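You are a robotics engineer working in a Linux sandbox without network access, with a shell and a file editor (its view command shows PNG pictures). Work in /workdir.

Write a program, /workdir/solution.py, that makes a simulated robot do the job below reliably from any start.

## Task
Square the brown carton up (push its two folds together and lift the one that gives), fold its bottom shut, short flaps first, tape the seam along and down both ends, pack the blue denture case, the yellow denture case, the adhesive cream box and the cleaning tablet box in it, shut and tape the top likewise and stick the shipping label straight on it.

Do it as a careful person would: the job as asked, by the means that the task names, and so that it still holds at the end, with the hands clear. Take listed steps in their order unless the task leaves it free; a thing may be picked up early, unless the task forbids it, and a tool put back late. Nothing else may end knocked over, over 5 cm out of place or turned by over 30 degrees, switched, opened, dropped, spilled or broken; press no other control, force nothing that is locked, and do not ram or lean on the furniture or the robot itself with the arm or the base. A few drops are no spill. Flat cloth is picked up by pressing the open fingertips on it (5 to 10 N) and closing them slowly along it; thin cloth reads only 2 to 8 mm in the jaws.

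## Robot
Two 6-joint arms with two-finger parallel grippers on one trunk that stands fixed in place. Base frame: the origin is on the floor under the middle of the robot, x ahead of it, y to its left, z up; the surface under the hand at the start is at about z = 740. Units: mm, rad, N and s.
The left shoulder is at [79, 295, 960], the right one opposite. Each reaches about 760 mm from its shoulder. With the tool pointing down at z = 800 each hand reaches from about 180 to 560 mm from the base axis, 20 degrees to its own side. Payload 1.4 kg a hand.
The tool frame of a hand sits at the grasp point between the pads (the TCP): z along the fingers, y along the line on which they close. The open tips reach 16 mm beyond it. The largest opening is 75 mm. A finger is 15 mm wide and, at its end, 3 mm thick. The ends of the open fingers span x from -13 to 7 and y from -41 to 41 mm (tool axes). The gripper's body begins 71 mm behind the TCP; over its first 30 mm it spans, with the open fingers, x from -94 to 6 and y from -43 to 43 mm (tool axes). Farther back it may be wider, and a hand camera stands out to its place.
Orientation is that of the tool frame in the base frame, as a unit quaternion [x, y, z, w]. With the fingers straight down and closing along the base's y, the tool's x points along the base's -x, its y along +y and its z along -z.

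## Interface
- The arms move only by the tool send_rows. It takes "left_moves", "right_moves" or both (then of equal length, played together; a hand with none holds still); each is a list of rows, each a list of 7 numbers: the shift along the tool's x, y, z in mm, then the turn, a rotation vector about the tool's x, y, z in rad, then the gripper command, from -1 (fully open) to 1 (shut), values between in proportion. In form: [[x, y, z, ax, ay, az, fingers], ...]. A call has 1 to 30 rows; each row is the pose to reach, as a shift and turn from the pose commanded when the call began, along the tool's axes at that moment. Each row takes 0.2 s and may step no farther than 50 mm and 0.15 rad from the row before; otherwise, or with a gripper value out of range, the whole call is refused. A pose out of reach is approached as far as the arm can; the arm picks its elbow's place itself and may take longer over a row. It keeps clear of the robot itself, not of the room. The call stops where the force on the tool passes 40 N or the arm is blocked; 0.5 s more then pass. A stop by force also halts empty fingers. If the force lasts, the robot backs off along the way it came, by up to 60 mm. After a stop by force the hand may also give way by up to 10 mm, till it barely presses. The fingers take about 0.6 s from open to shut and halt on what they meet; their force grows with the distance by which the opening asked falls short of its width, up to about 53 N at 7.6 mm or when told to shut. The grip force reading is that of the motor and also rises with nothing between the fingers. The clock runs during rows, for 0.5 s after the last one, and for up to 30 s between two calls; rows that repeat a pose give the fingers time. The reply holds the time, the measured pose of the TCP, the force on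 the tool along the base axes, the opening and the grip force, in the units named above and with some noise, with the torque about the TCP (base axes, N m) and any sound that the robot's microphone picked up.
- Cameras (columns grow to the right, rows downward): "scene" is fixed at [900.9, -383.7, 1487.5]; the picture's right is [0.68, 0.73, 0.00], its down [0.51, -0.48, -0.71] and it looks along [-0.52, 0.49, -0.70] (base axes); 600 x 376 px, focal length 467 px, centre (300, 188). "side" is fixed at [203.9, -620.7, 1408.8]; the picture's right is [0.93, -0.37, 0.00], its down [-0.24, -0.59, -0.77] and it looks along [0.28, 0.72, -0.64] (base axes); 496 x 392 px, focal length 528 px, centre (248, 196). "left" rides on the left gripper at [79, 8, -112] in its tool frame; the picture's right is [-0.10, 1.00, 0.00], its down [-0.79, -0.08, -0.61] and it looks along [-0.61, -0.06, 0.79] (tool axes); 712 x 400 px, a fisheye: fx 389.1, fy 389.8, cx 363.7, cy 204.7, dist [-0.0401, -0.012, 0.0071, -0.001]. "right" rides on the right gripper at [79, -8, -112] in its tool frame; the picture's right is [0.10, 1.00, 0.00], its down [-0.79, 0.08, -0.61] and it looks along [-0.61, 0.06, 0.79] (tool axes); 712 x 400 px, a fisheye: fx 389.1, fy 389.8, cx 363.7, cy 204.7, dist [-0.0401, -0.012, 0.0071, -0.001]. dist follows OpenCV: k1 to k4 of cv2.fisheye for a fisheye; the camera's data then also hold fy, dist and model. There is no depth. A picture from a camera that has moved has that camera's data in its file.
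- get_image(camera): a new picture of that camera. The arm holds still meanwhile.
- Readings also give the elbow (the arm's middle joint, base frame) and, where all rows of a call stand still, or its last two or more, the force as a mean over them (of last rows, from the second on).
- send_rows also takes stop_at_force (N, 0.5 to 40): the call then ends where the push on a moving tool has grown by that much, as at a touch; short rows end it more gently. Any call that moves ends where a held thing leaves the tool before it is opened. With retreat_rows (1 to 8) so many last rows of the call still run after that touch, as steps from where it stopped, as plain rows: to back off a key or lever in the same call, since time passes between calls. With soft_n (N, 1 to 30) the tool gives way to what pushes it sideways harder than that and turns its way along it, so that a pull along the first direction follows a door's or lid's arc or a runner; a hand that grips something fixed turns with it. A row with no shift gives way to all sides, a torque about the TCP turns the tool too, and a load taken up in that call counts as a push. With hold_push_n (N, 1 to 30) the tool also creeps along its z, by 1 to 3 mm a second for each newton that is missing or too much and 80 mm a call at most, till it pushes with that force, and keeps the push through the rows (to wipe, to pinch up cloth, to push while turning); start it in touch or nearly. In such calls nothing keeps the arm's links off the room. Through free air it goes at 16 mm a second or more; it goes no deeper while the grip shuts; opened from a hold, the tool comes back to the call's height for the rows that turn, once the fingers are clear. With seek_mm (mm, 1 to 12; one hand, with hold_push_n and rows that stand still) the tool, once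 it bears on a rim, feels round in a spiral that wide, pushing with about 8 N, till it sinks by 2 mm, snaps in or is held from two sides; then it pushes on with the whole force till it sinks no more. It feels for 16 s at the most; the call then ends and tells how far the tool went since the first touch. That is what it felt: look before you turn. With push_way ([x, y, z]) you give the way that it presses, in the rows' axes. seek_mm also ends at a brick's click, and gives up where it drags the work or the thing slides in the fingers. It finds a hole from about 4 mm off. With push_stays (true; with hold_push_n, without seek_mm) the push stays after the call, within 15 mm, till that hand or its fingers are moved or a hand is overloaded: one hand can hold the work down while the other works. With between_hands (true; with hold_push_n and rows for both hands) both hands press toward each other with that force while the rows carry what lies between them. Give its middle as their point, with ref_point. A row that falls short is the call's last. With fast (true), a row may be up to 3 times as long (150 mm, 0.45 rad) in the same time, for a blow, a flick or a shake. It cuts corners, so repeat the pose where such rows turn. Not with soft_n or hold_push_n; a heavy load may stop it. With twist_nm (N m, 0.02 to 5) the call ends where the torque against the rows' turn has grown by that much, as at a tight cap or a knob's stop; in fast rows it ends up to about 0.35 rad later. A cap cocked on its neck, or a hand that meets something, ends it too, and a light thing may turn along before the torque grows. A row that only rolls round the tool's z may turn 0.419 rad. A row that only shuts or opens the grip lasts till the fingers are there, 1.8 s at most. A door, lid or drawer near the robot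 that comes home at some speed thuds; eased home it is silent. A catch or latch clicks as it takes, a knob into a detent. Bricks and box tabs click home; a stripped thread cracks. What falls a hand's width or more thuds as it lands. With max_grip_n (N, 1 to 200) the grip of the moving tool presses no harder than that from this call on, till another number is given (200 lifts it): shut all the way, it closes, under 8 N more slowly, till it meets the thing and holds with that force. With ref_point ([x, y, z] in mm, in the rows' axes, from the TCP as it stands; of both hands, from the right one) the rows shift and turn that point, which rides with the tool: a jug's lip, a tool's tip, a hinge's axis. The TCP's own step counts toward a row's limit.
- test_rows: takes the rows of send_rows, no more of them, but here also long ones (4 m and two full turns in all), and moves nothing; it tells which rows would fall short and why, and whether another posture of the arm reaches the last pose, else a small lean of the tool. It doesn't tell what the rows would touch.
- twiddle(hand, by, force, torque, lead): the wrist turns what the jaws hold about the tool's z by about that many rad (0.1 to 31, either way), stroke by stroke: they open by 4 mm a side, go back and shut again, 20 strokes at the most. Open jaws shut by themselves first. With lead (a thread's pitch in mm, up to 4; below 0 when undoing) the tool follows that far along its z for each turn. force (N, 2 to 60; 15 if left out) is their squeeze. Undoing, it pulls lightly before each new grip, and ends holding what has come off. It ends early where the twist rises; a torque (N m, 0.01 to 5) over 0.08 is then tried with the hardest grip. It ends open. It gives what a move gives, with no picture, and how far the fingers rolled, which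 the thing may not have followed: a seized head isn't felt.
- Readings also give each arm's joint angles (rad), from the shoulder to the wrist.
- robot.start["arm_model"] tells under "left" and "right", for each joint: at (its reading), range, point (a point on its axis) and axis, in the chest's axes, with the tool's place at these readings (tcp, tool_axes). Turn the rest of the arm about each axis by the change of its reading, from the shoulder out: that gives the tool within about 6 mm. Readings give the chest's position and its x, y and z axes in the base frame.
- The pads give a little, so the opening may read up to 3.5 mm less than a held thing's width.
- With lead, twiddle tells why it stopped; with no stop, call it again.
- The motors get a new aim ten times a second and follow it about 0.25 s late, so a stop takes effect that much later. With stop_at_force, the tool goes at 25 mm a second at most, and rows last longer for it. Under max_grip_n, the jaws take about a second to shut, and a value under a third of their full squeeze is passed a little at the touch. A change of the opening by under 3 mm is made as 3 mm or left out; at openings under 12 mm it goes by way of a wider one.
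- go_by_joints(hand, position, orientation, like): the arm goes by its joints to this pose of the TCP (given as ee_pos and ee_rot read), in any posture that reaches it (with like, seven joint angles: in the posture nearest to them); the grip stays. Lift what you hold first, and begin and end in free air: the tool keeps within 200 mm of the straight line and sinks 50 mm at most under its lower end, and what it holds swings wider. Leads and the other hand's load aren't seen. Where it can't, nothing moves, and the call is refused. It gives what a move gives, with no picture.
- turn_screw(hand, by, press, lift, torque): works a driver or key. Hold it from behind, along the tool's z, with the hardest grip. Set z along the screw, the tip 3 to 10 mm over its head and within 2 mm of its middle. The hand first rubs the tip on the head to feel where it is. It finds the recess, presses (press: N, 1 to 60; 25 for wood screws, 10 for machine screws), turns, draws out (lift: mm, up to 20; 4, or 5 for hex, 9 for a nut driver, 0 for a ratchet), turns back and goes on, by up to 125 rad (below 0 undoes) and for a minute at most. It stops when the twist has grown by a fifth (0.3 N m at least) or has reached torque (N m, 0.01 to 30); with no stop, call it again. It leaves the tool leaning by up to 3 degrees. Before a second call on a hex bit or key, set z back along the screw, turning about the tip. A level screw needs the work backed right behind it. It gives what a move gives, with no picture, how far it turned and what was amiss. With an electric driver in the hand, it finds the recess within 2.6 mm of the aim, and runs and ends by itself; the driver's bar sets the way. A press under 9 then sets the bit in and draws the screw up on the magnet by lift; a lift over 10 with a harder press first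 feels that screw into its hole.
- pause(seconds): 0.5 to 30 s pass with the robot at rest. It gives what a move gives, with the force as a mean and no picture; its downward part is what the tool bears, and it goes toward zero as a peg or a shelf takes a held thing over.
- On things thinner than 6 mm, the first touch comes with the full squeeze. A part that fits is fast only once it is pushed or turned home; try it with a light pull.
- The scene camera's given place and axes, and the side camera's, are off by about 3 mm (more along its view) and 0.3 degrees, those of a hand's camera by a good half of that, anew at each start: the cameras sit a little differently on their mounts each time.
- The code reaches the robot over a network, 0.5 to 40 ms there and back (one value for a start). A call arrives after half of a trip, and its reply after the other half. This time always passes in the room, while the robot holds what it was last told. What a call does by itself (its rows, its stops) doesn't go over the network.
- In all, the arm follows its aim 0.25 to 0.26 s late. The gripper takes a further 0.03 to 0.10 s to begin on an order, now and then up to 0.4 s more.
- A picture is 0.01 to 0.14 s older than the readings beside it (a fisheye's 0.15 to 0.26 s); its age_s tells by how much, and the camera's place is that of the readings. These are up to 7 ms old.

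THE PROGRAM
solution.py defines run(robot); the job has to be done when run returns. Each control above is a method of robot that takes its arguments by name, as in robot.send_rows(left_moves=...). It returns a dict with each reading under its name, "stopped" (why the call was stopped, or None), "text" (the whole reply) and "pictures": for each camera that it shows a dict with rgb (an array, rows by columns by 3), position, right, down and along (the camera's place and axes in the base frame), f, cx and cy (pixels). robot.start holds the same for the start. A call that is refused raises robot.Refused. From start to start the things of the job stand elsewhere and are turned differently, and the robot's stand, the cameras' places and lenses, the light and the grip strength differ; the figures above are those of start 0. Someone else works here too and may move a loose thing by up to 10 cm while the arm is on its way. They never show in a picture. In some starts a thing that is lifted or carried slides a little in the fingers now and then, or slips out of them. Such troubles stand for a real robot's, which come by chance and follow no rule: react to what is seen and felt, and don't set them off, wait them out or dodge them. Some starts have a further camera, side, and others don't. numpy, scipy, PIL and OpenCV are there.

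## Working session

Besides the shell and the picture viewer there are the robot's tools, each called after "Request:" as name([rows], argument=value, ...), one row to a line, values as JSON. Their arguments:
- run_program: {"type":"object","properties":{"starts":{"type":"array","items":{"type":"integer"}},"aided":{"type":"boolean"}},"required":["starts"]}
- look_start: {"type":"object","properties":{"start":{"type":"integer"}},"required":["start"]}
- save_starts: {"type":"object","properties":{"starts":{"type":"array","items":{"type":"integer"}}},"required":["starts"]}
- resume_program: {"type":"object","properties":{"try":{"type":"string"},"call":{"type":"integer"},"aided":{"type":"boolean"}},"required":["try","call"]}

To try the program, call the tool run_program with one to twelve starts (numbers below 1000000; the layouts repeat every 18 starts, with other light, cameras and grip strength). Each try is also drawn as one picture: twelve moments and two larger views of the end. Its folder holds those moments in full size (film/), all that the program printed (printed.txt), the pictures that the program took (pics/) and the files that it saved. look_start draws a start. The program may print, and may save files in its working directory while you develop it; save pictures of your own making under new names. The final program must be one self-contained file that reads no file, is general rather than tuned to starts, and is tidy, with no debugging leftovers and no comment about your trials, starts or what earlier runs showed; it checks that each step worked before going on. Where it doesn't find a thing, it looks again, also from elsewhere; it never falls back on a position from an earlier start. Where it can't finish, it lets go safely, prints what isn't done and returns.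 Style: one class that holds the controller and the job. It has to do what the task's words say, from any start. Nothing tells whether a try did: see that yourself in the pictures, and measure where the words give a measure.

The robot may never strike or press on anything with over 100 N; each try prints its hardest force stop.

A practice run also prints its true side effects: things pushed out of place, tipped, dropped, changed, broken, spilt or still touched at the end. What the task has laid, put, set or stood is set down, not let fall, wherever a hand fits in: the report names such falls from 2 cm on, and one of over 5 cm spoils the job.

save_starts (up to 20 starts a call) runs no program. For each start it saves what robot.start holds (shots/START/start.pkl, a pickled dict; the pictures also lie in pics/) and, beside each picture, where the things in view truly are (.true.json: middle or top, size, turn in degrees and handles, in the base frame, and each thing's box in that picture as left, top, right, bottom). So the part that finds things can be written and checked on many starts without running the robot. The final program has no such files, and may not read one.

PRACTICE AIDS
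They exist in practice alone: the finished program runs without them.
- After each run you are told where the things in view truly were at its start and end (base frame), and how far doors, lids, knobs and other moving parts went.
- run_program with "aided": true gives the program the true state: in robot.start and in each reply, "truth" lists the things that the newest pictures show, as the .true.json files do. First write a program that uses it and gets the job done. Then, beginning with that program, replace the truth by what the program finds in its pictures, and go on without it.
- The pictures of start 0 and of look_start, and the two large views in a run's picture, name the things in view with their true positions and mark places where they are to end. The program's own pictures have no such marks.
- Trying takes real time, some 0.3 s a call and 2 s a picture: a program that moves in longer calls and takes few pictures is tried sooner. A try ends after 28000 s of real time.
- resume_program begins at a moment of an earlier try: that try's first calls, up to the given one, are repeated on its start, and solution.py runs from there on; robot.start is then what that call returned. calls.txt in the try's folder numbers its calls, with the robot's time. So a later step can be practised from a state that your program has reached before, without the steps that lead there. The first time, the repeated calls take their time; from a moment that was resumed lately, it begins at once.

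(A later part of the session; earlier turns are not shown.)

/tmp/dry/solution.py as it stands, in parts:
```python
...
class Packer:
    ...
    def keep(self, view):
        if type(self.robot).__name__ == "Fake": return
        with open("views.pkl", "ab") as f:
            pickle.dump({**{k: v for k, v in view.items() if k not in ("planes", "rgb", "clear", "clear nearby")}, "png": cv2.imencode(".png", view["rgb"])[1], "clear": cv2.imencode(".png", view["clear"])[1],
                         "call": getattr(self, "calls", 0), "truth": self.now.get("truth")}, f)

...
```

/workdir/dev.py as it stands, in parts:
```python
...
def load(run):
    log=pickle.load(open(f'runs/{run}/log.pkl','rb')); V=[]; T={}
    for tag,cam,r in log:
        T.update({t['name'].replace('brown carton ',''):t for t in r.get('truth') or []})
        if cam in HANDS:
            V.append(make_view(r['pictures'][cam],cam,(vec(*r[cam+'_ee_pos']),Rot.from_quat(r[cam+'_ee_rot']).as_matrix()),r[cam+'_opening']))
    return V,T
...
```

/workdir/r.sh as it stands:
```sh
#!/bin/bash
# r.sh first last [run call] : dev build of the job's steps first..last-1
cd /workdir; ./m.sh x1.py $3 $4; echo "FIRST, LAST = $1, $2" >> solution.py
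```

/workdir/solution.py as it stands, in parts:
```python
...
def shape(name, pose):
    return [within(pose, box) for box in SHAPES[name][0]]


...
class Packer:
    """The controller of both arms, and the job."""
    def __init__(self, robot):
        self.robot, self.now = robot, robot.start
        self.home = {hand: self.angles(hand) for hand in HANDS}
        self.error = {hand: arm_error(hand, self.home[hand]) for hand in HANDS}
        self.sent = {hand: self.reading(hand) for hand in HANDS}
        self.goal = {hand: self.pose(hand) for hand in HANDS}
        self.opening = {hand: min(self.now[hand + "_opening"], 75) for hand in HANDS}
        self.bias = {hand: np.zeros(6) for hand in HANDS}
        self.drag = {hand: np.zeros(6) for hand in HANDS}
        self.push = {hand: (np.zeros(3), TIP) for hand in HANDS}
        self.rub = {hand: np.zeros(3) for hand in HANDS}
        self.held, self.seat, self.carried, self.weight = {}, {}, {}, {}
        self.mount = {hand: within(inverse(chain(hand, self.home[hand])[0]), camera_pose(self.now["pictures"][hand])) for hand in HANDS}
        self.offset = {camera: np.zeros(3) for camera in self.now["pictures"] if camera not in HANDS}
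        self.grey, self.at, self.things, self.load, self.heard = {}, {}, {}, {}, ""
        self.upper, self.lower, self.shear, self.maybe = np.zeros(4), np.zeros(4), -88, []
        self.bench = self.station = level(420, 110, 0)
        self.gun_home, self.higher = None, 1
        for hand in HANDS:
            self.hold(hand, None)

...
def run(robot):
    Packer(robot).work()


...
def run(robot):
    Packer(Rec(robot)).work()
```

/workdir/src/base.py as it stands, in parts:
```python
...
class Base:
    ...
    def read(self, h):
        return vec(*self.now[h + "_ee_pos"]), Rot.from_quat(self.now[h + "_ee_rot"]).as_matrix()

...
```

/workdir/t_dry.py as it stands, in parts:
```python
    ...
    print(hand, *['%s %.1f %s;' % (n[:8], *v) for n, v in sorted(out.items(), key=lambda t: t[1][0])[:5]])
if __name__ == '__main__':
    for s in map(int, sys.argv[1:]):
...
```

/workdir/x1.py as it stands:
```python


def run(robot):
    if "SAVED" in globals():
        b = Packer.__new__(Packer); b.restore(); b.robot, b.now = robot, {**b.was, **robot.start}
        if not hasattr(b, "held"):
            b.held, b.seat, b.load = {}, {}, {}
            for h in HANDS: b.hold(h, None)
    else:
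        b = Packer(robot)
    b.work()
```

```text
truly, at the start (base frame, mm): blue denture case middle [650.0, 214.0, 758.0], turned 112.0 degrees; brown carton inside top [440.0, 152.0, 813.0], turned -89.0 degrees; yellow denture case middle [664.0, 67.0, 758.0], turned -92.0 degrees; adhesive cream box middle [473.0, -258.0, 752.0], turned 24.0 degrees; cleaning tablet box middle [667.0, -18.0, 757.0], turned -179.0 degrees; shipping label middle [604.0, -194.0, 815.0], turned -89.0 degrees; brown carton left bottom flap middle [402.0, 177.0, 748.0], turned to 0.0 degrees (shut 90.0, open 0.0); brown carton front bottom flap middle [398.0, 151.0, 742.0], turned to 0.0 degrees (shut 90.0, open 0.0); brown carton left wall middle [481.0, 178.0, 748.0], turned to 2.0 degrees (shut 90.0, open 0.0); brown carton right bottom flap middle [405.0, -13.0, 744.0], turned to -0.0 degrees (shut 90.0, open 0.0); brown carton back bottom flap middle [401.0, 12.0, 751.0], turned to 0.0 degrees (shut 90.0, open 0.0); brown carton right wall middle [485.0, -12.0, 744.0], turned to 2.0 degrees (shut 90.0, open 0.0); brown carton back wall middle [485.0, 13.0, 751.0], turned to 178.0 degrees (shut 90.0, open 0.0); brown carton left top flap middle [561.0, 180.0, 748.0], turned to 0.0 degrees (shut 90.0, open 0.0); brown carton front top flap middle [566.0, 155.0, 742.0], turned to 0.0 degrees (shut 90.0, open 0.0); red tape gun middle [521.0, 366.0, 769.0], turned 6.0 degrees
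truly, at the end (base frame, mm): brown carton middle [425.0, 100.0, 790.0], turned 17.0 degrees; shipping label middle [444.0, 30.0, 840.0], turned -73.0 degrees; brown carton front top flap middle [436.0, 66.0, 838.0], turned to 90.3 degrees (shut 90.0, open 0.0); brown carton left top flap middle [388.0, 13.0, 834.0], turned to 89.9 degrees (shut 90.0, open 0.0); red tape gun middle [519.0, 367.0, 769.0], turned 6.0 degrees; brown carton right top flap middle [505.0, 49.0, 834.0], turned to 89.9 degrees (shut 90.0, open 0.0); brown carton back top flap middle [457.0, -3.0, 838.0], turned to 90.3 degrees (shut 90.0, open 0.0); brown carton left wall middle [354.0, 2.0, 790.0], turned to 89.8 degrees (shut 90.0, open 0.0); brown carton right wall middle [539.0, 59.0, 790.0], turned to 89.8 degrees (shut 90.0, open 0.0); brown carton back wall middle [468.0, -38.0, 790.0], turned to 90.2 degrees (shut 90.0, open 0.0)
truly, parts that move: brown carton left bottom flap turns from 90 (shut) to 0 (open) degrees: 0 at the start, 0 to 121.3 on the way, 89.7 at the end; brown carton front bottom flap turns from 90 (shut) to 0 (open) degrees: 0 at the start, -40.5 to 90.3 on the way, 90 at the end; brown carton left wall turns from 90 (shut) to 0 (open) degrees: 2 at the start, 2 to 135 on the way, 89.8 at the end; brown carton right bottom flap turns from 90 (shut) to 0 (open) degrees: -0 at the start, -0 to 129.3 on the way, 89.7 at the end; brown carton back bottom flap turns from 90 (shut) to 0 (open) degrees: 0 at the start, -40 to 90.3 on the way, 90 at the end; brown carton right wall turns from 90 (shut) to 0 (open) degrees: 2 at the start, 2 to 135 on the way, 89.8 at the end; brown carton back wall turns from 90 (shut) to 0 (open) degrees: 178 at the start, 45 to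 178 on the way, 90.2 at the end; brown carton left top flap turns from 90 (shut) to 0 (open) degrees: 0 at the start, 0 to 120 on the way, 89.9 at the end

start 282: the program ran to its end; ended at 1399 s after 992 calls; force stops 0; side effects: none; picture: runs/100_start282/film.png
truly, at the start (base frame, mm): brown carton middle [288.0, 381.0, 742.0], turned -59.0 degrees; blue denture case middle [419.0, 524.0, 758.0], turned -60.0 degrees; brown carton inside top [252.0, 359.0, 813.0], turned -59.0 degrees; yellow denture case middle [497.0, 419.0, 758.0], turned -50.0 degrees; adhesive cream box middle [444.0, 98.0, 752.0], turned -81.0 degrees; cleaning tablet box middle [572.0, 327.0, 757.0], turned 71.0 degrees; shipping label middle [563.0, 124.0, 815.0], turned -70.0 degrees; red tape gun middle [197.0, 561.0, 769.0], turned 45.0 degrees; brown carton left wall middle [275.0, 402.0, 748.0], turned to 2.0 degrees (shut 90.0, open 0.0); brown carton left bottom flap middle [206.0, 361.0, 748.0], turned to 0.0 degrees (shut 90.0, open 0.0); brown carton left top flap middle [343.0, 444.0, 748.0], turned to 0.0 degrees (shut 90.0, open 0.0); brown carton front bottom flap middle [216.0, 337.0, 742.0], turned to 0.0 degrees (shut 90.0, open 0.0); brown carton front top flap middle [359.0, 424.0, 742.0], turned to 0.0 degrees (shut 90.0, open 0.0); door lever middle [-189.0, 413.0, 1021.0], turned to -0.0 degrees (shut 0.0, open 40.0); brown carton back wall middle [360.0, 261.0, 751.0], turned to 178.0 degrees (shut 90.0, open 0.0); brown carton back bottom flap middle [289.0, 218.0, 751.0], turned to 0.0 degrees (shut 90.0, open 0.0)
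truly, at the end (base frame, mm): brown carton middle [368.0, 258.0, 790.0], turned 27.0 degrees; shipping label middle [399.0, 193.0, 841.0], turned -63.0 degrees; red tape gun middle [201.0, 566.0, 769.0], turned 46.0 degrees; brown carton front top flap middle [385.0, 226.0, 838.0], turned to 90.2 degrees (shut 90.0, open 0.0); brown carton left top flap middle [348.0, 167.0, 834.0], turned to 89.8 degrees (shut 90.0, open 0.0); brown carton left wall middle [316.0, 150.0, 790.0], turned to 88.9 degrees (shut 90.0, open 0.0); brown carton back top flap middle [420.0, 163.0, 839.0], turned to 89.3 degrees (shut 90.0, open 0.0); brown carton right top flap middle [457.0, 222.0, 834.0], turned to 89.8 degrees (shut 90.0, open 0.0); brown carton right wall middle [488.0, 239.0, 790.0], turned to 88.9 degrees (shut 90.0, open 0.0); brown carton back wall middle [436.0, 131.0, 790.0], turned to 91.1 degrees (shut 90.0, open 0.0); door lever middle [-189.0, 413.0, 1021.0], turned to -0.0 degrees (shut 0.0, open 40.0); carton leaflet middle [592.0, 571.0, 873.0], turned -48.0 degrees
truly, parts that move: brown carton left wall turns from 90 (shut) to 0 (open) degrees: 2 at the start, 2 to 135 on the way, 88.9 at the end; brown carton left bottom flap turns from 90 (shut) to 0 (open) degrees: 0 at the start, 0 to 125.8 on the way, 89.7 at the end; brown carton left top flap turns from 90 (shut) to 0 (open) degrees: 0 at the start, -0.4 to 133 on the way, 89.8 at the end; brown carton front bottom flap turns from 90 (shut) to 0 (open) degrees: 0 at the start, -41.6 to 90.3 on the way, 90.1 at the end; brown carton front top flap turns from 90 (shut) to 0 (open) degrees: 0 at the start, -40.3 to 90.3 on the way, 90.2 at the end; door lever turns from 0 (shut) to 40 (open) degrees: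 -0 at the start, -0 to -0 on the way, -0 at the end; brown carton back wall turns from 90 (shut) to 0 (open) degrees: 178 at the start, 45 to 178 on the way, 91.1 at the end; brown carton back bottom flap turns from 90 (shut) to 0 (open) degrees: 0 at the start, -45.3 to 89.3 on the way, 89.3 at the end

start 283: the program ran to its end; ended at 1539 s after 1100 calls; force stops 0; side effects: none; picture: runs/100_start283/film.png
truly, at the start (base frame, mm): blue denture case middle [607.0, 268.0, 758.0], turned -48.0 degrees; brown carton inside top [363.0, 169.0, 813.0], turned -82.0 degrees; yellow denture case middle [635.0, 147.0, 758.0], turned -91.0 degrees; adhesive cream box middle [548.0, -145.0, 752.0], turned 93.0 degrees; cleaning tablet box middle [643.0, 51.0, 757.0], turned 2.0 degrees; shipping label middle [632.0, -140.0, 815.0], turned -106.0 degrees; brown carton left bottom flap middle [322.0, 189.0, 748.0], turned to 0.0 degrees (shut 90.0, open 0.0); brown carton front bottom flap middle [322.0, 164.0, 742.0], turned to 0.0 degrees (shut 90.0, open 0.0); brown carton left wall middle [401.0, 200.0, 748.0], turned to 2.0 degrees (shut 90.0, open 0.0); brown carton left top flap middle [480.0, 211.0, 748.0], turned to 0.0 degrees (shut 90.0, open 0.0); brown carton front top flap middle [488.0, 186.0, 742.0], turned to 0.0 degrees (shut 90.0, open 0.0); brown carton back bottom flap middle [340.0, 25.0, 751.0], turned to 0.0 degrees (shut 90.0, open 0.0); brown carton back wall middle [424.0, 36.0, 751.0], turned to 178.0 degrees (shut 90.0, open 0.0); brown carton right bottom flap middle [348.0, 1.0, 744.0], turned to -0.0 degrees (shut 90.0, open 0.0); brown carton right wall middle [427.0, 11.0, 744.0], turned to 2.0 degrees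 (shut 90.0, open 0.0); door lever middle [92.0, 557.0, 1021.0], turned to -0.0 degrees (shut 0.0, open 40.0)
truly, at the end (base frame, mm): brown carton middle [402.0, 97.0, 790.0], turned 21.0 degrees; brown carton inside top [427.0, 29.0, 748.0], turned 21.0 degrees; shipping label middle [432.0, 29.0, 840.0], turned -70.0 degrees; brown carton front top flap middle [414.0, 63.0, 838.0], turned to 90.3 degrees (shut 90.0, open 0.0); red tape gun middle [501.0, 453.0, 769.0], turned 9.0 degrees; brown carton right top flap middle [486.0, 51.0, 834.0], turned to 89.9 degrees (shut 90.0, open 0.0); brown carton right wall middle [519.0, 64.0, 790.0], turned to 88.8 degrees (shut 90.0, open 0.0); brown carton left top flap middle [371.0, 9.0, 834.0], turned to 89.9 degrees (shut 90.0, open 0.0); brown carton back top flap middle [442.0, -4.0, 838.0], turned to 90.2 degrees (shut 90.0, open 0.0); brown carton left wall middle [338.0, -4.0, 790.0], turned to 88.8 degrees (shut 90.0, open 0.0); brown carton back wall middle [455.0, -37.0, 790.0], turned to 91.2 degrees (shut 90.0, open 0.0); door lever middle [92.0, 557.0, 1021.0], turned to -0.0 degrees (shut 0.0, open 40.0); carton leaflet middle [802.0, 237.0, 873.0], turned -88.0 degrees
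truly, parts that move: brown carton left bottom flap turns from 90 (shut) to 0 (open) degrees: 0 at the start, 0 to 124.9 on the way, 89.7 at the end; brown carton front bottom flap turns from 90 (shut) to 0 (open) degrees: 0 at the start, -40.6 to 90.3 on the way, 90.1 at the end; brown carton left wall turns from 90 (shut) to 0 (open) degrees: 2 at the start, 2 to 135 on the way, 88.8 at the end; brown carton left top flap turns from 90 (shut) to 0 (open) degrees: 0 at the start, 0 to 125.3 on the way, 89.9 at the end; brown carton front top flap turns from 90 (shut) to 0 (open) degrees: 0 at the start, -40.4 to 90.3 on the way, 90.3 at the end; brown carton back bottom flap turns from 90 (shut) to 0 (open) degrees: 0 at the start, -40.2 to 90 on the way, 90 at the end; brown carton back wall turns from 90 (shut) to 0 (open) degrees: 178 at the start, 45 to 178 on the way, 91.2 at the end; brown carton right bottom flap turns from 90 (shut) to 0 (open) degrees: -0 at the start, -0 to 127.6 on the way, 89.7 at the end

start 285: the program ran to its end; ended at 1403 s after 1002 calls; force stops 1, the hardest at 94 N; side effects: none; picture: runs/100_start285/film.png
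truly, at the start (base frame, mm): brown carton middle [302.0, 140.0, 742.0], turned -83.0 degrees; blue denture case middle [500.0, 223.0, 758.0], turned -108.0 degrees; brown carton inside top [260.0, 135.0, 813.0], turned -83.0 degrees; yellow denture case middle [506.0, 123.0, 758.0], turned 10.0 degrees; adhesive cream box middle [371.0, -131.0, 752.0], turned 11.0 degrees; cleaning tablet box middle [504.0, -69.0, 757.0], turned 49.0 degrees; shipping label middle [497.0, -210.0, 815.0], turned -112.0 degrees; red tape gun middle [355.0, 354.0, 769.0], turned 4.0 degrees; brown carton left top flap middle [378.0, 174.0, 748.0], turned to 0.0 degrees (shut 90.0, open 0.0); brown carton left wall middle [299.0, 165.0, 748.0], turned to 2.0 degrees (shut 90.0, open 0.0); brown carton front top flap middle [385.0, 150.0, 742.0], turned to 0.0 degrees (shut 90.0, open 0.0); brown carton left bottom flap middle [219.0, 155.0, 748.0], turned to 0.0 degrees (shut 90.0, open 0.0); brown carton front bottom flap middle [218.0, 130.0, 742.0], turned to 0.0 degrees (shut 90.0, open 0.0); brown carton back top flap middle [402.0, 11.0, 751.0], turned to 0.0 degrees (shut 90.0, open 0.0); brown carton back wall middle [318.0, 1.0, 751.0], turned to 178.0 degrees (shut 90.0, open 0.0); brown carton right top flap middle [401.0, -14.0, 744.0], turned to -0.0 degrees (shut 90.0, open 0.0)
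truly, at the end (base frame, mm): brown carton middle [371.0, 108.0, 790.0], turned 22.0 degrees; shipping label middle [403.0, 40.0, 842.0], turned -67.0 degrees; red tape gun middle [354.0, 353.0, 769.0], turned 3.0 degrees; brown carton front top flap middle [383.0, 76.0, 839.0], turned to 90.2 degrees (shut 90.0, open 0.0); brown carton left top flap middle [340.0, 20.0, 836.0], turned to 89.8 degrees (shut 90.0, open 0.0); brown carton left wall middle [308.0, 5.0, 791.0], turned to 89.7 degrees (shut 90.0, open 0.0); brown carton back top flap middle [411.0, 9.0, 840.0], turned to 89.8 degrees (shut 90.0, open 0.0); brown carton right top flap middle [454.0, 65.0, 836.0], turned to 89.8 degrees (shut 90.0, open 0.0); brown carton right wall middle [487.0, 77.0, 791.0], turned to 89.7 degrees (shut 90.0, open 0.0); brown carton back wall middle [424.0, -25.0, 793.0], turned to 90.3 degrees (shut 90.0, open 0.0); door lever middle [-26.0, 502.0, 1021.0], turned to -0.0 degrees (shut 0.0, open 40.0)
truly, parts that move: brown carton left top flap turns from 90 (shut) to 0 (open) degrees: 0 at the start, -1.1 to 125.2 on the way, 89.8 at the end; brown carton left wall turns from 90 (shut) to 0 (open) degrees: 2 at the start, 2 to 135 on the way, 89.7 at the end; brown carton front top flap turns from 90 (shut) to 0 (open) degrees: 0 at the start, -40.2 to 90.3 on the way, 90.2 at the end; brown carton left bottom flap turns from 90 (shut) to 0 (open) degrees: 0 at the start, 0 to 119.2 on the way, 89.6 at the end; brown carton front bottom flap turns from 90 (shut) to 0 (open) degrees: 0 at the start, -40.4 to 90.3 on the way, 88.4 at the end; brown carton back top flap turns from 90 (shut) to 0 (open) degrees: 0 at the start, -41.3 to 89.8 on the way, 89.8 at the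 end; brown carton back wall turns from 90 (shut) to 0 (open) degrees: 178 at the start, 45 to 178 on the way, 90.3 at the end; brown carton right top flap turns from 90 (shut) to 0 (open) degrees: -0 at the start, -0 to 120.6 on the way, 89.8 at the end

start 286: the program ran to its end; ended at 1327 s after 985 calls; force stops 1, the hardest at 58 N; side effects: none; picture: runs/100_start286/film.png
truly, at the start (base frame, mm): blue denture case middle [597.0, 158.0, 758.0], turned 160.0 degrees; brown carton inside top [383.0, 145.0, 813.0], turned -97.0 degrees; yellow denture case middle [586.0, 47.0, 758.0], turned -73.0 degrees; adhesive cream box middle [305.0, -203.0, 752.0], turned -29.0 degrees; cleaning tablet box middle [580.0, -84.0, 757.0], turned -94.0 degrees; shipping label middle [499.0, -221.0, 815.0], turned -97.0 degrees; brown carton left bottom flap middle [349.0, 174.0, 748.0], turned to 0.0 degrees (shut 90.0, open 0.0); brown carton front bottom flap middle [342.0, 150.0, 742.0], turned to 0.0 degrees (shut 90.0, open 0.0); brown carton back bottom flap middle [326.0, 11.0, 751.0], turned to 0.0 degrees (shut 90.0, open 0.0); brown carton left wall middle [428.0, 165.0, 748.0], turned to 2.0 degrees (shut 90.0, open 0.0); brown carton right bottom flap middle [327.0, -15.0, 744.0], turned to -0.0 degrees (shut 90.0, open 0.0); brown carton back wall middle [409.0, 1.0, 751.0], turned to 178.0 degrees (shut 90.0, open 0.0); brown carton right wall middle [406.0, -24.0, 744.0], turned to 2.0 degrees (shut 90.0, open 0.0); brown carton left top flap middle [507.0, 156.0, 748.0], turned to 0.0 degrees (shut 90.0, open 0.0); brown carton front top flap middle [508.0, 131.0, 742.0], turned to 0.0 degrees (shut 90.0, open 0.0);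 brown carton right top flap middle [485.0, -33.0, 744.0], turned to -0.0 degrees (shut 90.0, open 0.0)
truly, at the end (base frame, mm): brown carton middle [364.0, 93.0, 790.0], turned 26.0 degrees; shipping label middle [401.0, 29.0, 840.0], turned -64.0 degrees; brown carton front top flap middle [380.0, 61.0, 838.0], turned to 90.2 degrees (shut 90.0, open 0.0); brown carton right top flap middle [452.0, 55.0, 834.0], turned to 89.9 degrees (shut 90.0, open 0.0); brown carton right wall middle [484.0, 71.0, 790.0], turned to 89.1 degrees (shut 90.0, open 0.0); brown carton back top flap middle [413.0, -4.0, 838.0], turned to 90.1 degrees (shut 90.0, open 0.0); brown carton left top flap middle [341.0, 2.0, 834.0], turned to 89.9 degrees (shut 90.0, open 0.0); red tape gun middle [498.0, 344.0, 769.0], turned -1.0 degrees; brown carton back wall middle [429.0, -36.0, 790.0], turned to 90.9 degrees (shut 90.0, open 0.0); brown carton left wall middle [309.0, -14.0, 790.0], turned to 89.1 degrees (shut 90.0, open 0.0); door lever middle [112.0, 536.0, 1021.0], turned to -0.0 degrees (shut 0.0, open 40.0); carton leaflet middle [752.0, 102.0, 873.0], turned -97.0 degrees
truly, parts that move: brown carton left bottom flap turns from 90 (shut) to 0 (open) degrees: 0 at the start, 0 to 127.2 on the way, 89.7 at the end; brown carton front bottom flap turns from 90 (shut) to 0 (open) degrees: 0 at the start, -41.6 to 90.4 on the way, 90.2 at the end; brown carton back bottom flap turns from 90 (shut) to 0 (open) degrees: 0 at the start, -39.5 to 90.2 on the way, 90 at the end; brown carton left wall turns from 90 (shut) to 0 (open) degrees: 2 at the start, 2 to 135 on the way, 89.1 at the end; brown carton right bottom flap turns from 90 (shut) to 0 (open) degrees: -0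 at the start, -0 to 125.3 on the way, 89.7 at the end; brown carton back wall turns from 90 (shut) to 0 (open) degrees: 178 at the start, 45 to 178 on the way, 90.9 at the end; brown carton right wall turns from 90 (shut) to 0 (open) degrees: 2 at the start, 2 to 135 on the way, 89.1 at the end; brown carton left top flap turns from 90 (shut) to 0 (open) degrees: 0 at the start, 0 to 126.3 on the way, 89.9 at the end

start 287: the program ran to its end; ended at 1489 s after 1077 calls; force stops 0; side effects: none; picture: runs/100_start287/film.png
truly, at the start (base frame, mm): blue denture case middle [625.0, 80.0, 758.0], turned -92.0 degrees; brown carton inside top [392.0, 59.0, 813.0], turned -104.0 degrees; yellow denture case middle [598.0, -28.0, 758.0], turned -99.0 degrees; adhesive cream box middle [460.0, -283.0, 752.0], turned 50.0 degrees; cleaning tablet box middle [593.0, -128.0, 757.0], turned -82.0 degrees; shipping label middle [568.0, -305.0, 815.0], turned -94.0 degrees; brown carton right bottom flap middle [316.0, -92.0, 744.0], turned to -0.0 degrees (shut 90.0, open 0.0); brown carton back wall middle [400.0, -87.0, 751.0], turned to 178.0 degrees (shut 90.0, open 0.0); brown carton back bottom flap middle [318.0, -67.0, 751.0], turned to 0.0 degrees (shut 90.0, open 0.0); brown carton back top flap middle [481.0, -107.0, 751.0], turned to 0.0 degrees (shut 90.0, open 0.0); brown carton left bottom flap middle [362.0, 93.0, 748.0], turned to 0.0 degrees (shut 90.0, open 0.0); brown carton front bottom flap middle [352.0, 69.0, 742.0], turned to 0.0 degrees (shut 90.0, open 0.0); brown carton left wall middle [439.0, 73.0, 748.0], turned to 2.0 degrees (shut 90.0, open 0.0); label feeder middle [594.0, -307.0, 777.0], turned -94.0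 degrees; red tape gun middle [474.0, 262.0, 769.0], turned 0.0 degrees; brown carton left top flap middle [517.0, 54.0, 748.0], turned to 0.0 degrees (shut 90.0, open 0.0)
truly, at the end (base frame, mm): brown carton middle [407.0, 3.0, 790.0], turned 15.0 degrees; shipping label middle [427.0, -67.0, 840.0], turned -74.0 degrees; brown carton front top flap middle [416.0, -32.0, 838.0], turned to 90.2 degrees (shut 90.0, open 0.0); red tape gun middle [472.0, 263.0, 769.0], turned 0.0 degrees; brown carton left top flap middle [367.0, -83.0, 834.0], turned to 89.9 degrees (shut 90.0, open 0.0); brown carton right top flap middle [485.0, -51.0, 834.0], turned to 89.9 degrees (shut 90.0, open 0.0); brown carton back top flap middle [436.0, -101.0, 838.0], turned to 90.3 degrees (shut 90.0, open 0.0); brown carton left wall middle [333.0, -92.0, 790.0], turned to 89.7 degrees (shut 90.0, open 0.0); brown carton right wall middle [519.0, -41.0, 790.0], turned to 89.7 degrees (shut 90.0, open 0.0); door lever middle [127.0, 467.0, 1021.0], turned to -0.0 degrees (shut 0.0, open 40.0); brown carton back wall middle [445.0, -136.0, 790.0], turned to 90.3 degrees (shut 90.0, open 0.0); carton leaflet middle [770.0, 32.0, 873.0], turned -95.0 degrees
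truly, parts that move: brown carton right bottom flap turns from 90 (shut) to 0 (open) degrees: -0 at the start, -0 to 121.4 on the way, 89.7 at the end; brown carton back wall turns from 90 (shut) to 0 (open) degrees: 178 at the start, 45 to 178 on the way, 90.3 at the end; brown carton back bottom flap turns from 90 (shut) to 0 (open) degrees: 0 at the start, -40.6 to 90 on the way, 90 at the end; brown carton back top flap turns from 90 (shut) to 0 (open) degrees: 0 at the start, -40.1 to 90.3 on the way, 90.3 at the end; brown carton left bottom flap turns from 90 (shut) to 0 (open) degrees: 0 at the start, 0 to 123.9 on the way, 89.6 at the end; brown carton front bottom flap turns from 90 (shut) to 0 (open) degrees: 0 at the start, -41.1 to 90.3 on the way, 89.8 at the end; brown carton left wall turns from 90 (shut) to 0 (open) degrees: 2 at the start, 2 to 135 on the way, 89.7 at the end; brown carton left top flap turns from 90 (shut) to 0 (open) degrees: 0 at the start, 0 to 111.2 on the way, 89.9 at the end
```

```bash
cd /workdir && cat runs/100_*/printed.txt; ls runs/100_start285 | head -20; du -sh runs/100_start285; cat m.sh; cat > replay.py <<'E'
"""replay.py module run_folder : plays the recorded replies to a build and tells where its calls first differ."""
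import sys, pickle, importlib.util, os, numpy as np, cv2
def records(d):
    with open(d + '/rec.pkl', 'rb') as f:
        while True:
            try: name, a, out = pickle.load(f)
            except EOFError: return
            if isinstance(out, dict) and out.get('pictures'):
                out['pictures'] = {c: {**p, 'rgb': cv2.imdecode(p['rgb'], 1)} for c, p in out['pictures'].items()}
            yield name, a, out
class Differs(BaseException): pass
class Replay:
    class Refused(Exception): pass
    def __init__(s, d, tol=0.05):
        s.it, s.n, s.worst, s.tol = records(d), 0, 0, tol; s.start = next(s.it)[2]
    def __getattr__(s, name):
        def f(**a):
            was, b, out = next(s.it, (None, {}, None)); s.n += 1
            if was != name or set(a) != set(b): raise Differs(s.n, name, was)
            for k in a:
                if isinstance(a[k], str): d = 9 * (a[k] != b[k])
                else: d = abs(np.subtract(a[k], b[k])).max() if np.shape(a[k]) == np.shape(b[k]) else 99
                s.worst = max(s.worst, d)
                if d > s.tol: raise Differs(s.n, name, k, d)
            if isinstance(out, str): raise s.Refused(out)
            return out
        return f
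if __name__ == '__main__':
    path, d = map(os.path.abspath, sys.argv[1:3]); os.chdir(d)
    if 'views.pkl' in open(path).read() and os.path.exists('views.pkl'): os.remove('views.pkl')
    spec = importlib.util.spec_from_file_location('build', path); m = importlib.util.module_from_spec(spec); spec.loader.exec_module(m)
    m.Packer.peek = lambda *a: None; r = Replay(d)
    try: m.run(r); print(d[-12:], 'same', r.n, 'calls, worst %.1g' % r.worst, 'left', len(list(r.it)))
    except Differs as e:
        import traceback; print(d[-12:], 'DIFFERS', e.args, [f.name + ':%d' % f.lineno for f in traceback.extract_tb(e.__traceback__)][3:])
E
./r.sh 0 11; cp solution.py src/dev_100.py; export OMP_NUM_THREADS=1 OPENBLAS_NUM_THREADS=1; time (python3 replay.py src/dev_100.py runs/100_start285 & python3 replay.py src/dev_100.py runs/100_start286; wait)
```

```text
calls.txt
film
film.png
pics
printed.txt
rec.pkl
solution.py
115M	runs/100_start285
#!/bin/bash
# dev build: m.sh exp.py [run call]   (with run and call, b.restore() takes up the controller's state of that moment)
cd /workdir; cat f/0*.py f/dev0.py f/1*.py f/2*.py f/dev1.py f/[3-8]*.py "$1" > solution.py 2>/dev/null
[ -n "$2" ] && python3 - "$2" "$3" >> solution.py <<'PY'
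import pickle, sys, glob
f = open(glob.glob('runs/%s*/states.pkl' % sys.argv[1])[0], 'rb')
while True:
    n, state = pickle.load(f)
    if n == int(sys.argv[2]):
        print("\nSAVED =", repr(state)); break
PY
python3 -m py_compile solution.py
100_start285 DIFFERS (535, 'send_rows', 'left_moves', 99) ['achieve:2230', 'let_go:2210', 'lay:822', 'travel:917', 'send:735', 'call:671', 'f:24']
100_start286 DIFFERS (538, 'send_rows', 'send_rows') ['achieve:2230', 'let_go:2212', 'jaws:802', 'send:735', 'call:671', 'f:19']
real	1m24.789s
user	2m43.890s
sys	0m2.568s
```

View /workdir/runs/100_start285/film.png

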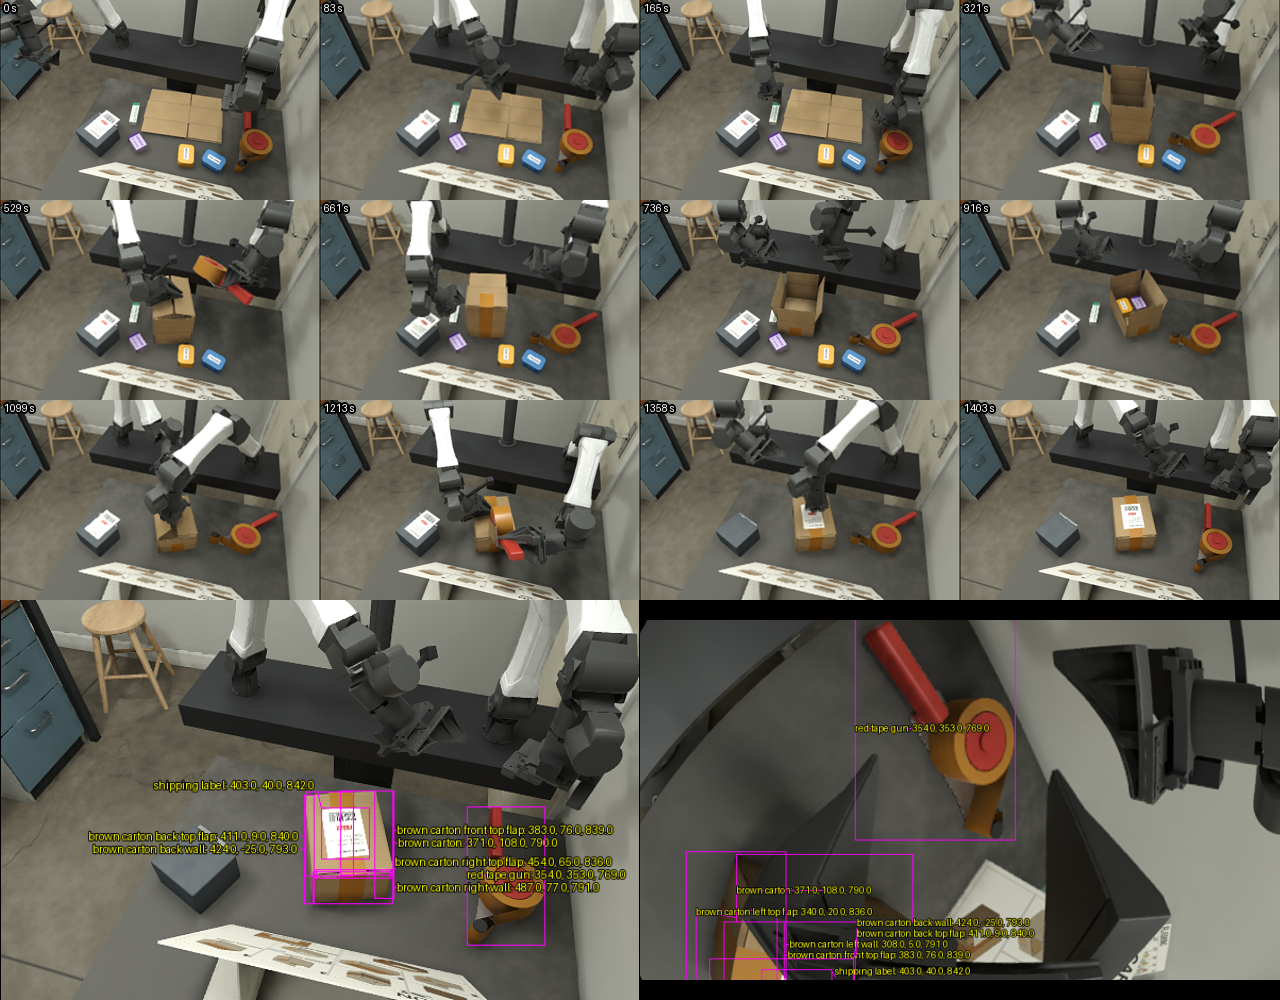

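```bash
cd /workdir && sed -i "s/    m.Packer.peek = lambda \*a: None; r = Replay(d)/    m.Packer.peek = lambda *a: None; r = Replay(d)\n    if hasattr(m, 'EVER'): m.EVER.update({n: dict(centre=np.zeros(3), tilt=0) for n in m.GOODS})/" replay.py && python3 - <<'E'
from replay import *
for s in 279,285,286:
    for n,(name,a,out) in enumerate(records('runs/100_start%d'%s)):
        if isinstance(out,dict) and out.get('stopped'): print(s,n,name,out['time'],out['stopped'],[(k,out[k]) for k in out if 'force' in k or 'ee_pos' in k])
E
export OMP_NUM_THREADS=1 OPENBLAS_NUM_THREADS=1; (python3 replay.py src/dev_100.py runs/100_start285 & python3 replay.py src/dev_100.py runs/100_start286 & python3 replay.py src/dev_100.py runs/100_start279; wait); python3 dg.py 100 279 285 286 | cut -c1-250
```

```text
279 344 send_rows 528.3 stopped in row 1 (left hand): the force on the tool passed its limit at 40 N (the readings are from after the stop); the commanded pose is now the measured one [('left_ee_pos', [351.2, 370.1, 761.7]), ('left_contact_force', [0.4, -0.5, -0.1]), ('left_mean force', [-0.64, 0.09, 5.88]), ('left_grip_force', 52.2), ('right_ee_pos', [449.4, 78.0, 934.8]), ('right_contact_force', [1.9, 0.8, 3.7]), ('right_mean force', [-1.12, 1.8, 10.85]), ('right_grip_force', 0.2)]
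285 340 send_rows 510.7 stopped in row 1 (left hand): the force on the tool passed its limit at 94 N (the readings are from after the stop); the commanded pose is now the measured one [('left_ee_pos', [305.8, 373.6, 770.2]), ('left_contact_force', [2.8, 0.7, 1.3]), ('left_mean force', [-2.86, 0.57, 12.57]), ('left_grip_force', 52.6), ('right_ee_pos', [381.9, 47.7, 933.0]), ('right_contact_force', [0.7, 0.0, 3.0]), ('right_mean force', [-3.16, 1.03, 11.32]), ('right_grip_force', 0.1)]
285 341 go_by_joints 511.5 stopped (left hand): the held thing left the tool; the commanded pose is now the measured one [('left_ee_pos', [305.4, 373.4, 769.8]), ('left_contact_force', [0.1, -1.3, -0.7]), ('left_grip_force', 2.2), ('right_ee_pos', [380.8, 50.5, 937.9]), ('right_contact_force', [0.5, -0.3, 2.0]), ('right_grip_force', 0.0)]
286 344 send_rows 500.7 stopped in row 1 (left hand): the force on the tool passed its limit at 58 N (the readings are from after the stop); the commanded pose is now the measured one [('left_ee_pos', [311.8, 364.3, 757.7]), ('left_contact_force', [0.3, -0.2, -0.6]), ('left_mean force', [-3.62, -0.04, 11.62]), ('left_grip_force', 58.0), ('right_ee_pos', [379.3, 78.9, 940.9]), ('right_contact_force', [-0.6, 0.7, 3.7]), ('right_mean force', [-1.33, 1.11, 11.01]), ('right_grip_force', 0.0)]
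100_start286 same 985 calls, worst 0 left 0
100_start285 same 1002 calls, worst 0 left 0
100_start279 same 1143 calls, worst 0 left 0
== 279 (L9): Sq95 G148 Up170 |L193 sh193 mv193 sp211 lo256 ho313 g335 {344 stopped in row 1 (left hand): the force on the tool passed its limit a} t350 <2/3/8/1/1S> Tu447 Tu475 sp502 B517 mv517 B566 T596 T628 Y658 {MISSED 74.2} Y684 Y717 C762 |L791 s
== 285 (L15): Sq94 G146 Up168 |L191 sh191 mv191 sp209 lo253 ho309 g331 {340 stopped in row 1 (left hand): the force on the tool passed its limit a} {341 stopped (left hand): the held thing left the tool; the commanded pose } t346 <2/3/8/2/0S> Tu443 T
== 286 (L16): Sq95 G148 Up170 |L192 sh192 mv192 sp210 lo254 ho313 g335 {344 stopped in row 1 (left hand): the force on the tool passed its limit a} t350 <2/3/8/2/1S> Tu447 Tu475 sp503 T518 Y547 B577 C606 |L634 sh634 mv634 lo678 ho734 g756 t769 <2/2/8
```

```bash
cd /workdir && python3 - <<'E'
from replay import *
np.set_printoptions(precision=2, suppress=True, linewidth=200)
for s,c in (279,344),(285,340),(286,344):
    print(s)
    for n,(name,a,out) in enumerate(records('runs/100_start%d'%s)):
        if c-3<=n<=c+3: print(n,name,out['time'],len(a.get('left_moves',[])),np.array(a.get('left_moves',[[0]]))[-1],out['left_ee_pos'],out['left_contact_force'],out['left_opening'],out['left_grip_force'], (out['stopped'] or '')[:30])
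        if n>c+3: break
E
for s in 279 285 286; do grep -n "at gun" -B2 runs/100_start$s/dbg.txt | sed -n 5,7p | cut -c1-200; done; grep -l "passed its limit" runs/09[5-9]*/dbg.txt
```

```text
279
341 send_rows 524.4 1 [-1.21  1.6  15.53 -0.01 -0.   -0.   -0.47] [350.2, 367.9, 804.9] [1.3, -1.1, 1.4] 55.0 0.1 
342 send_rows 525.2 1 [ 0.19 -0.98 13.22  0.    0.    0.   -0.47] [351.5, 368.5, 793.0] [0.0, -1.0, 1.9] 55.0 0.0 
343 send_rows 527.1 7 [-0.84  2.42 31.63 -0.    0.    0.   -0.47] [350.8, 369.4, 760.8] [-1.2, -0.2, 4.1] 55.0 0.1 
344 send_rows 528.3 5 [0. 0. 0. 0. 0. 0. 1.] [351.2, 370.1, 761.7] [0.4, -0.5, -0.1] 21.8 52.2 stopped in row 1 (left hand): 
345 go_by_joints 529.5 0 [0] [351.2, 370.0, 761.7] [0.7, 0.3, -0.4] 22.0 1.2 
346 go_by_joints 530.3 0 [0] [351.2, 370.0, 761.7] [-0.5, 0.0, 0.2] 22.0 1.4 
347 send_rows 531.5 1 [ 13.41 -16.37 -31.27   0.06   0.06  -0.     1.  ] [352.9, 369.3, 778.6] [-0.1, -0.3, -6.0] 21.8 51.8 
285
337 send_rows 507.0 1 [ 0.71  2.48 13.41 -0.   -0.    0.   -0.47] [300.1, 372.7, 810.9] [-2.2, -1.4, 2.2] 55.0 0.1 
338 send_rows 507.8 1 [ 1.05  2.28 13.27 -0.    0.    0.   -0.47] [300.6, 370.3, 796.6] [-2.1, 0.4, 2.1] 55.0 0.0 
339 send_rows 509.8 7 [-1.16  1.74 28.62  0.    0.   -0.   -0.47] [301.4, 371.4, 769.9] [0.1, -0.1, 2.6] 55.0 0.1 
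340 send_rows 510.7 5 [0. 0. 0. 0. 0. 0. 1.] [305.8, 373.6, 770.2] [2.8, 0.7, 1.3] 21.8 52.6 stopped in row 1 (left hand): 
341 go_by_joints 511.5 0 [0] [305.4, 373.4, 769.8] [0.1, -1.3, -0.7] 22.1 2.2 stopped (left hand): the held 
342 go_by_joints 512.8 0 [0] [305.4, 373.2, 769.8] [-0.5, -0.3, 0.3] 22.1 5.0 
343 send_rows 514.0 1 [ 12.78 -18.19 -27.38   0.05   0.06  -0.     1.  ] [305.1, 373.1, 787.5] [2.3, 1.1, -7.9] 21.8 51.2 
286
341 send_rows 497.2 1 [ 0.36 -0.55 14.37 -0.    0.   -0.   -0.47] [312.0, 363.6, 797.7] [0.4, 0.9, 2.2] 55.0 0.1 
342 send_rows 497.9 1 [ 0.18  0.43 12.64 -0.   -0.   -0.   -0.47] [310.7, 363.6, 784.9] [-0.2, 0.5, 1.6] 55.0 0.0 
343 send_rows 499.8 7 [ 1.09 -1.69 29.37  0.    0.   -0.   -0.47] [311.1, 363.8, 756.7] [-1.7, -0.4, 4.2] 55.0 0.0 
344 send_rows 500.7 5 [0. 0. 0. 0. 0. 0. 1.] [311.8, 364.3, 757.7] [0.3, -0.2, -0.6] 21.8 58.0 stopped in row 1 (left hand): 
345 go_by_joints 501.9 0 [0] [311.8, 364.2, 757.7] [0.2, -0.7, 0.1] 22.0 1.6 
346 go_by_joints 502.7 0 [0] [311.8, 364.2, 757.7] [0.5, -0.1, -0.5] 22.0 2.4 
347 send_rows 503.9 1 [  9.59 -12.02 -28.36   0.04   0.05   0.     1.  ] [308.2, 362.1, 774.3] [-1.3, 0.0, -6.3] 21.8 57.0 
99-STAGE 335 514s take gun
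100-  seen 338 gun q94
101:343 at gun |l [-45. -16. -23.] e [-1.  1.  0.] 0 F [ 1.  0. -2.]
98-STAGE 331 497s take gun
99-  seen 334 gun q94
100:339 at gun |l [-44. -16. -21.] e [0. 1. 2.] 0 F [ 2.  1. -5.]
98-STAGE 335 488s take gun
99-  seen 338 gun q92
100:343 at gun |l [-45. -16. -21.] e [-1.  1.  2.] 0 F [ 1.  0. -2.]
runs/096_start148/dbg.txt
runs/097_start158/dbg.txt
runs/097_start165/dbg.txt
```

```bash
cd /workdir && grep -B2 "passed its limit" runs/0[89]*/dbg.txt | cut -c1-190 | tail -60
```

```text
runs/084_start19/dbg.txt-118 50 4 N gap 297.1 lw=49 [385.0, 165.0, 814.0] -74 t0 |l [ -4. 163.   1.] e [ 1. -2.  0.] 1 F [ 0. -5. -1.] |r [  -3. -114.  109.] e [2. 1. 1.] 0 F [-1.  5. -2.]
runs/084_start19/dbg.txt-119 60 2 N gap 287.3 lw=58 [384.0, 165.0, 814.0] -75 t0 |l [ -4. 163.   1.] e [ 1. -2.  0.] 1 F [ 0. -3.  0.] |r [ -8. -98. 121.] e [-3. -3. -2.] 1 F [-1.  3. -1.]
runs/084_start19/dbg.txt:TEXT 120 stopped in row 6 (left hand): the force on the tool passed its limit at 40 N (the readings are from after the stop); the commanded pose is now the measured 
runs/084_start19/dbg.txt:TEXT 124 stopped in row 1 (left hand): the force on the tool passed its limit at 60 N (the readings are from after the stop); the commanded pose is now the measured 
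--
runs/084_start21/dbg.txt-119 50 6 N gap 305.5 lw=41 [302.0, 212.0, 814.0] -77 t0 |l [ 30. 165.   3.] e [1. 0. 0.] 1 F [ 1. -7. -2.] |r [  20. -126.   98.] e [ -9. -11. -14.] 4 F [ 0.  6. -3.
runs/084_start21/dbg.txt-120 60 3 N gap 297.0 lw=51 [304.0, 212.0, 814.0] -76 t0 |l [ 30. 166.   3.] e [1. 1. 0.] 1 F [ 1. -5. -3.] |r [  25. -110.  114.] e [ -4. -15. -12.] 4 F [ 0.  4. -2.
runs/084_start21/dbg.txt:TEXT 121 stopped in row 10 (left hand): the force on the tool passed its limit at 40 N (the readings are from after the stop); the commanded pose is now the measured
runs/084_start21/dbg.txt:TEXT 125 stopped in row 1 (left hand): the force on the tool passed its limit at 40 N (the readings are from after the stop); the commanded pose is now the measured 
--
runs/087_start38/dbg.txt-label [45.  35.  29.5 -0.1] 6.1
runs/087_start38/dbg.txt-  seen 884 label q67 [3.9 4.2 1.2]
runs/087_start38/dbg.txt:TEXT 892 stopped in row 2 (right hand): the force on the tool passed its limit at 40 N (the readings are from after the stop); the commanded pose is now the measured
--
runs/088_start61/dbg.txt-own [2.2 0.5] [2.3 3. ]
runs/088_start61/dbg.txt-raised -0.4 -0.2 [-0.7  0.  -0.4] [-0.5 -2.1 -0.2]
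runs/088_start61/dbg.txt:TEXT 110 stopped in row 1 (left hand): the force on the tool passed its limit at 40 N (the readings are from after the stop); the commanded pose is now the measured 
--
runs/090_start102/dbg.txt-118 27 23 N gap 319.3 lw=2 [255.0, 399.0, 831.0] -62 t12 |l [ 13. 166.   6.] e [-8.  1.  0.] 2 F [  2. -22.  -2.] |r [  31. -144.   78.] e [10.  5.  9.] 3 F [-1. 24
runs/090_start102/dbg.txt-119 28 26 N gap 195.6 bbf=-4 lbf=13 lw=117 [283.0, 313.0, 834.0] -64 t2 |l [  2. 112.  19.] e [-19. -53.  13.] 12 F [  1. -12.   6.] |r [ -4. -27. 156.] e [-25. 121
runs/090_start102/dbg.txt:TEXT 120 stopped in row 1 (right hand): the force on the tool passed its limit at 40 N (the readings are from after the stop); the commanded pose is now the measure
--
runs/091_start138/dbg.txt-  seen 526 gun q93 [ 5.2  5.4 -0.2]
runs/091_start138/dbg.txt-531 at gun bbf=89 Fbf=90 lbf=90 rbf=90 [354.0, 206.0, 901.0] -148 t90 |l [-67. -10. -14.] e [-7.  7.  9.] 3 F [ 1.  0. -9.]
runs/091_start138/dbg.txt:TEXT 532 stopped in row 1 (left hand): the force on the tool passed its limit at 40 N (the readings are from after the stop); the commanded pose is now the measured
--
runs/096_start148/dbg.txt-  seen 935 gun q94 [-2.3  1.   0.5]
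runs/096_start148/dbg.txt-940 at gun bbf=90 btf=86 Ftf=90 ltf=90 lw=89 rtf=90 [ 319. -145.   21.] t90 |l [-45. -15. -23.] e [-1.  2.  0.] 0 F [1. 0. 0.]
runs/096_start148/dbg.txt:TEXT 941 stopped in row 1 (left hand): the force on the tool passed its limit at 54 N (the readings are from after the stop); the commanded pose is now the measured
--
runs/097_start158/dbg.txt-  seen 817 gun q94 [-3.4 -0.5  0.3]
runs/097_start158/dbg.txt-822 at gun btf=86 Ftf=90 ltf=90 lw=89 rtf=90 [ 333. -161.   21.] t90 |l [-45. -19. -23.] e [-1. -2.  0.] 0 F [ 1.  0. -3.]
runs/097_start158/dbg.txt:TEXT 823 stopped in row 1 (left hand): the force on the tool passed its limit at 54 N (the readings are from after the stop); the commanded pose is now the measured
--
runs/097_start165/dbg.txt-MISSED 0.0
runs/097_start165/dbg.txt-TEXT 742 the left upper arm leant on something, up to 14 N
runs/097_start165/dbg.txt:TEXT 743 the left upper arm leant on something, up to 14 N stopped in row 3 (left hand): the force on the tool passed its limit at 40 N (the readings are from after
```

```bash
cd /workdir && python3 - <<'E'
from replay import *
import re
for n,(name,a,out) in enumerate(records('runs/100_start285')):
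    if n in (339,340,341): print(out['text']); print()
    if n>341: break
E
```

```text
time: 509.8
left_ee_pos: [301.4, 371.4, 769.9]
left_ee_rot: [0.924, -0.378, 0.042, -0.035]
left_contact_force: [0.1, -0.1, 2.6]
left_torque: [-0.02, 0.05, -0.02]
left_opening: 55.0
left_grip_force: 0.1
left_joint angles: [-0.466, 0.199, 0.0, 2.615, 0.222, 1.553, 1.901]
left_elbow: [124.1, 332.1, 1219.1]
right_ee_pos: [383.7, 39.7, 919.8]
right_ee_rot: [0.557, 0.763, 0.168, -0.282]
right_contact_force: [-3.3, 0.1, 10.7]
right_torque: [0.08, 0.02, -0.07]
right_opening: 14.4
right_grip_force: 0.0
right_joint angles: [0.515, 0.66, 0.0, 1.44, 0.955, 0.908, 1.805]
right_elbow: [218.1, -210.0, 1169.0]
left joints allow a turn about the tool's z of: [4.189, 0.0]
chest position: [-0.0, -0.1, 960.0]
chest axes: [[1.0, 0.0, 0.0002], [0.0, 1.0, 0.0], [-0.0002, 0.0, 1.0]]

time: 510.7
left_ee_pos: [305.8, 373.6, 770.2]
left_ee_rot: [0.924, -0.376, 0.05, -0.04]
left_contact_force: [2.8, 0.7, 1.3]
left_mean force: [-2.86, 0.57, 12.57]
left_torque: [0.03, 0.36, 0.03]
left_opening: 21.8
left_grip_force: 52.6
left_joint angles: [-0.469, 0.201, 0.0, 2.615, 0.201, 1.548, 1.902]
left_elbow: [124.9, 332.9, 1219.0]
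right_ee_pos: [381.9, 47.7, 933.0]
right_ee_rot: [0.543, 0.756, 0.19, -0.312]
right_contact_force: [0.7, 0.0, 3.0]
right_mean force: [-3.16, 1.03, 11.32]
right_torque: [-0.13, -0.04, 0.03]
right_opening: 14.4
right_grip_force: 0.1
right_joint angles: [0.515, 0.656, 0.0, 1.436, 0.941, 0.829, 1.805]
right_elbow: [218.0, -210.7, 1169.0]
left joints allow a turn about the tool's z of: [4.189, 0.0]
chest position: [0.1, -0.1, 960.0]
chest axes: [[1.0, 0.0, 0.0], [0.0, 1.0, 0.0], [0.0, 0.0, 1.0]]
stops so far: 1, the hardest at 94 N
stopped in row 1 (left hand): the force on the tool passed its limit at 94 N (the readings are from after the stop); the commanded pose is now the measured one

time: 511.5
left_ee_pos: [305.4, 373.4, 769.8]
left_ee_rot: [0.925, -0.375, 0.049, -0.039]
left_contact_force: [0.1, -1.3, -0.7]
left_torque: [0.02, -0.02, -0.01]
left_opening: 22.1
left_grip_force: 2.2
left_joint angles: [-0.468, 0.201, 0.0, 2.615, 0.201, 1.548, 1.904]
left_elbow: [124.9, 332.9, 1219.0]
right_ee_pos: [380.8, 50.5, 937.9]
right_ee_rot: [0.538, 0.753, 0.198, -0.323]
right_contact_force: [0.5, -0.3, 2.0]
right_torque: [-0.15, -0.07, 0.01]
right_opening: 14.4
right_grip_force: 0.0
right_joint angles: [0.517, 0.656, 0.0, 1.435, 0.937, 0.801, 1.803]
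right_elbow: [218.0, -210.7, 1169.0]
chest position: [0.1, -0.1, 960.0]
chest axes: [[1.0, 0.0, 0.0], [0.0, 1.0, 0.0], [0.0, 0.0, 1.0]]
stops so far: 1, the hardest at 94 N
stopped (left hand): the held thing left the tool; the commanded pose is now the measured one
```

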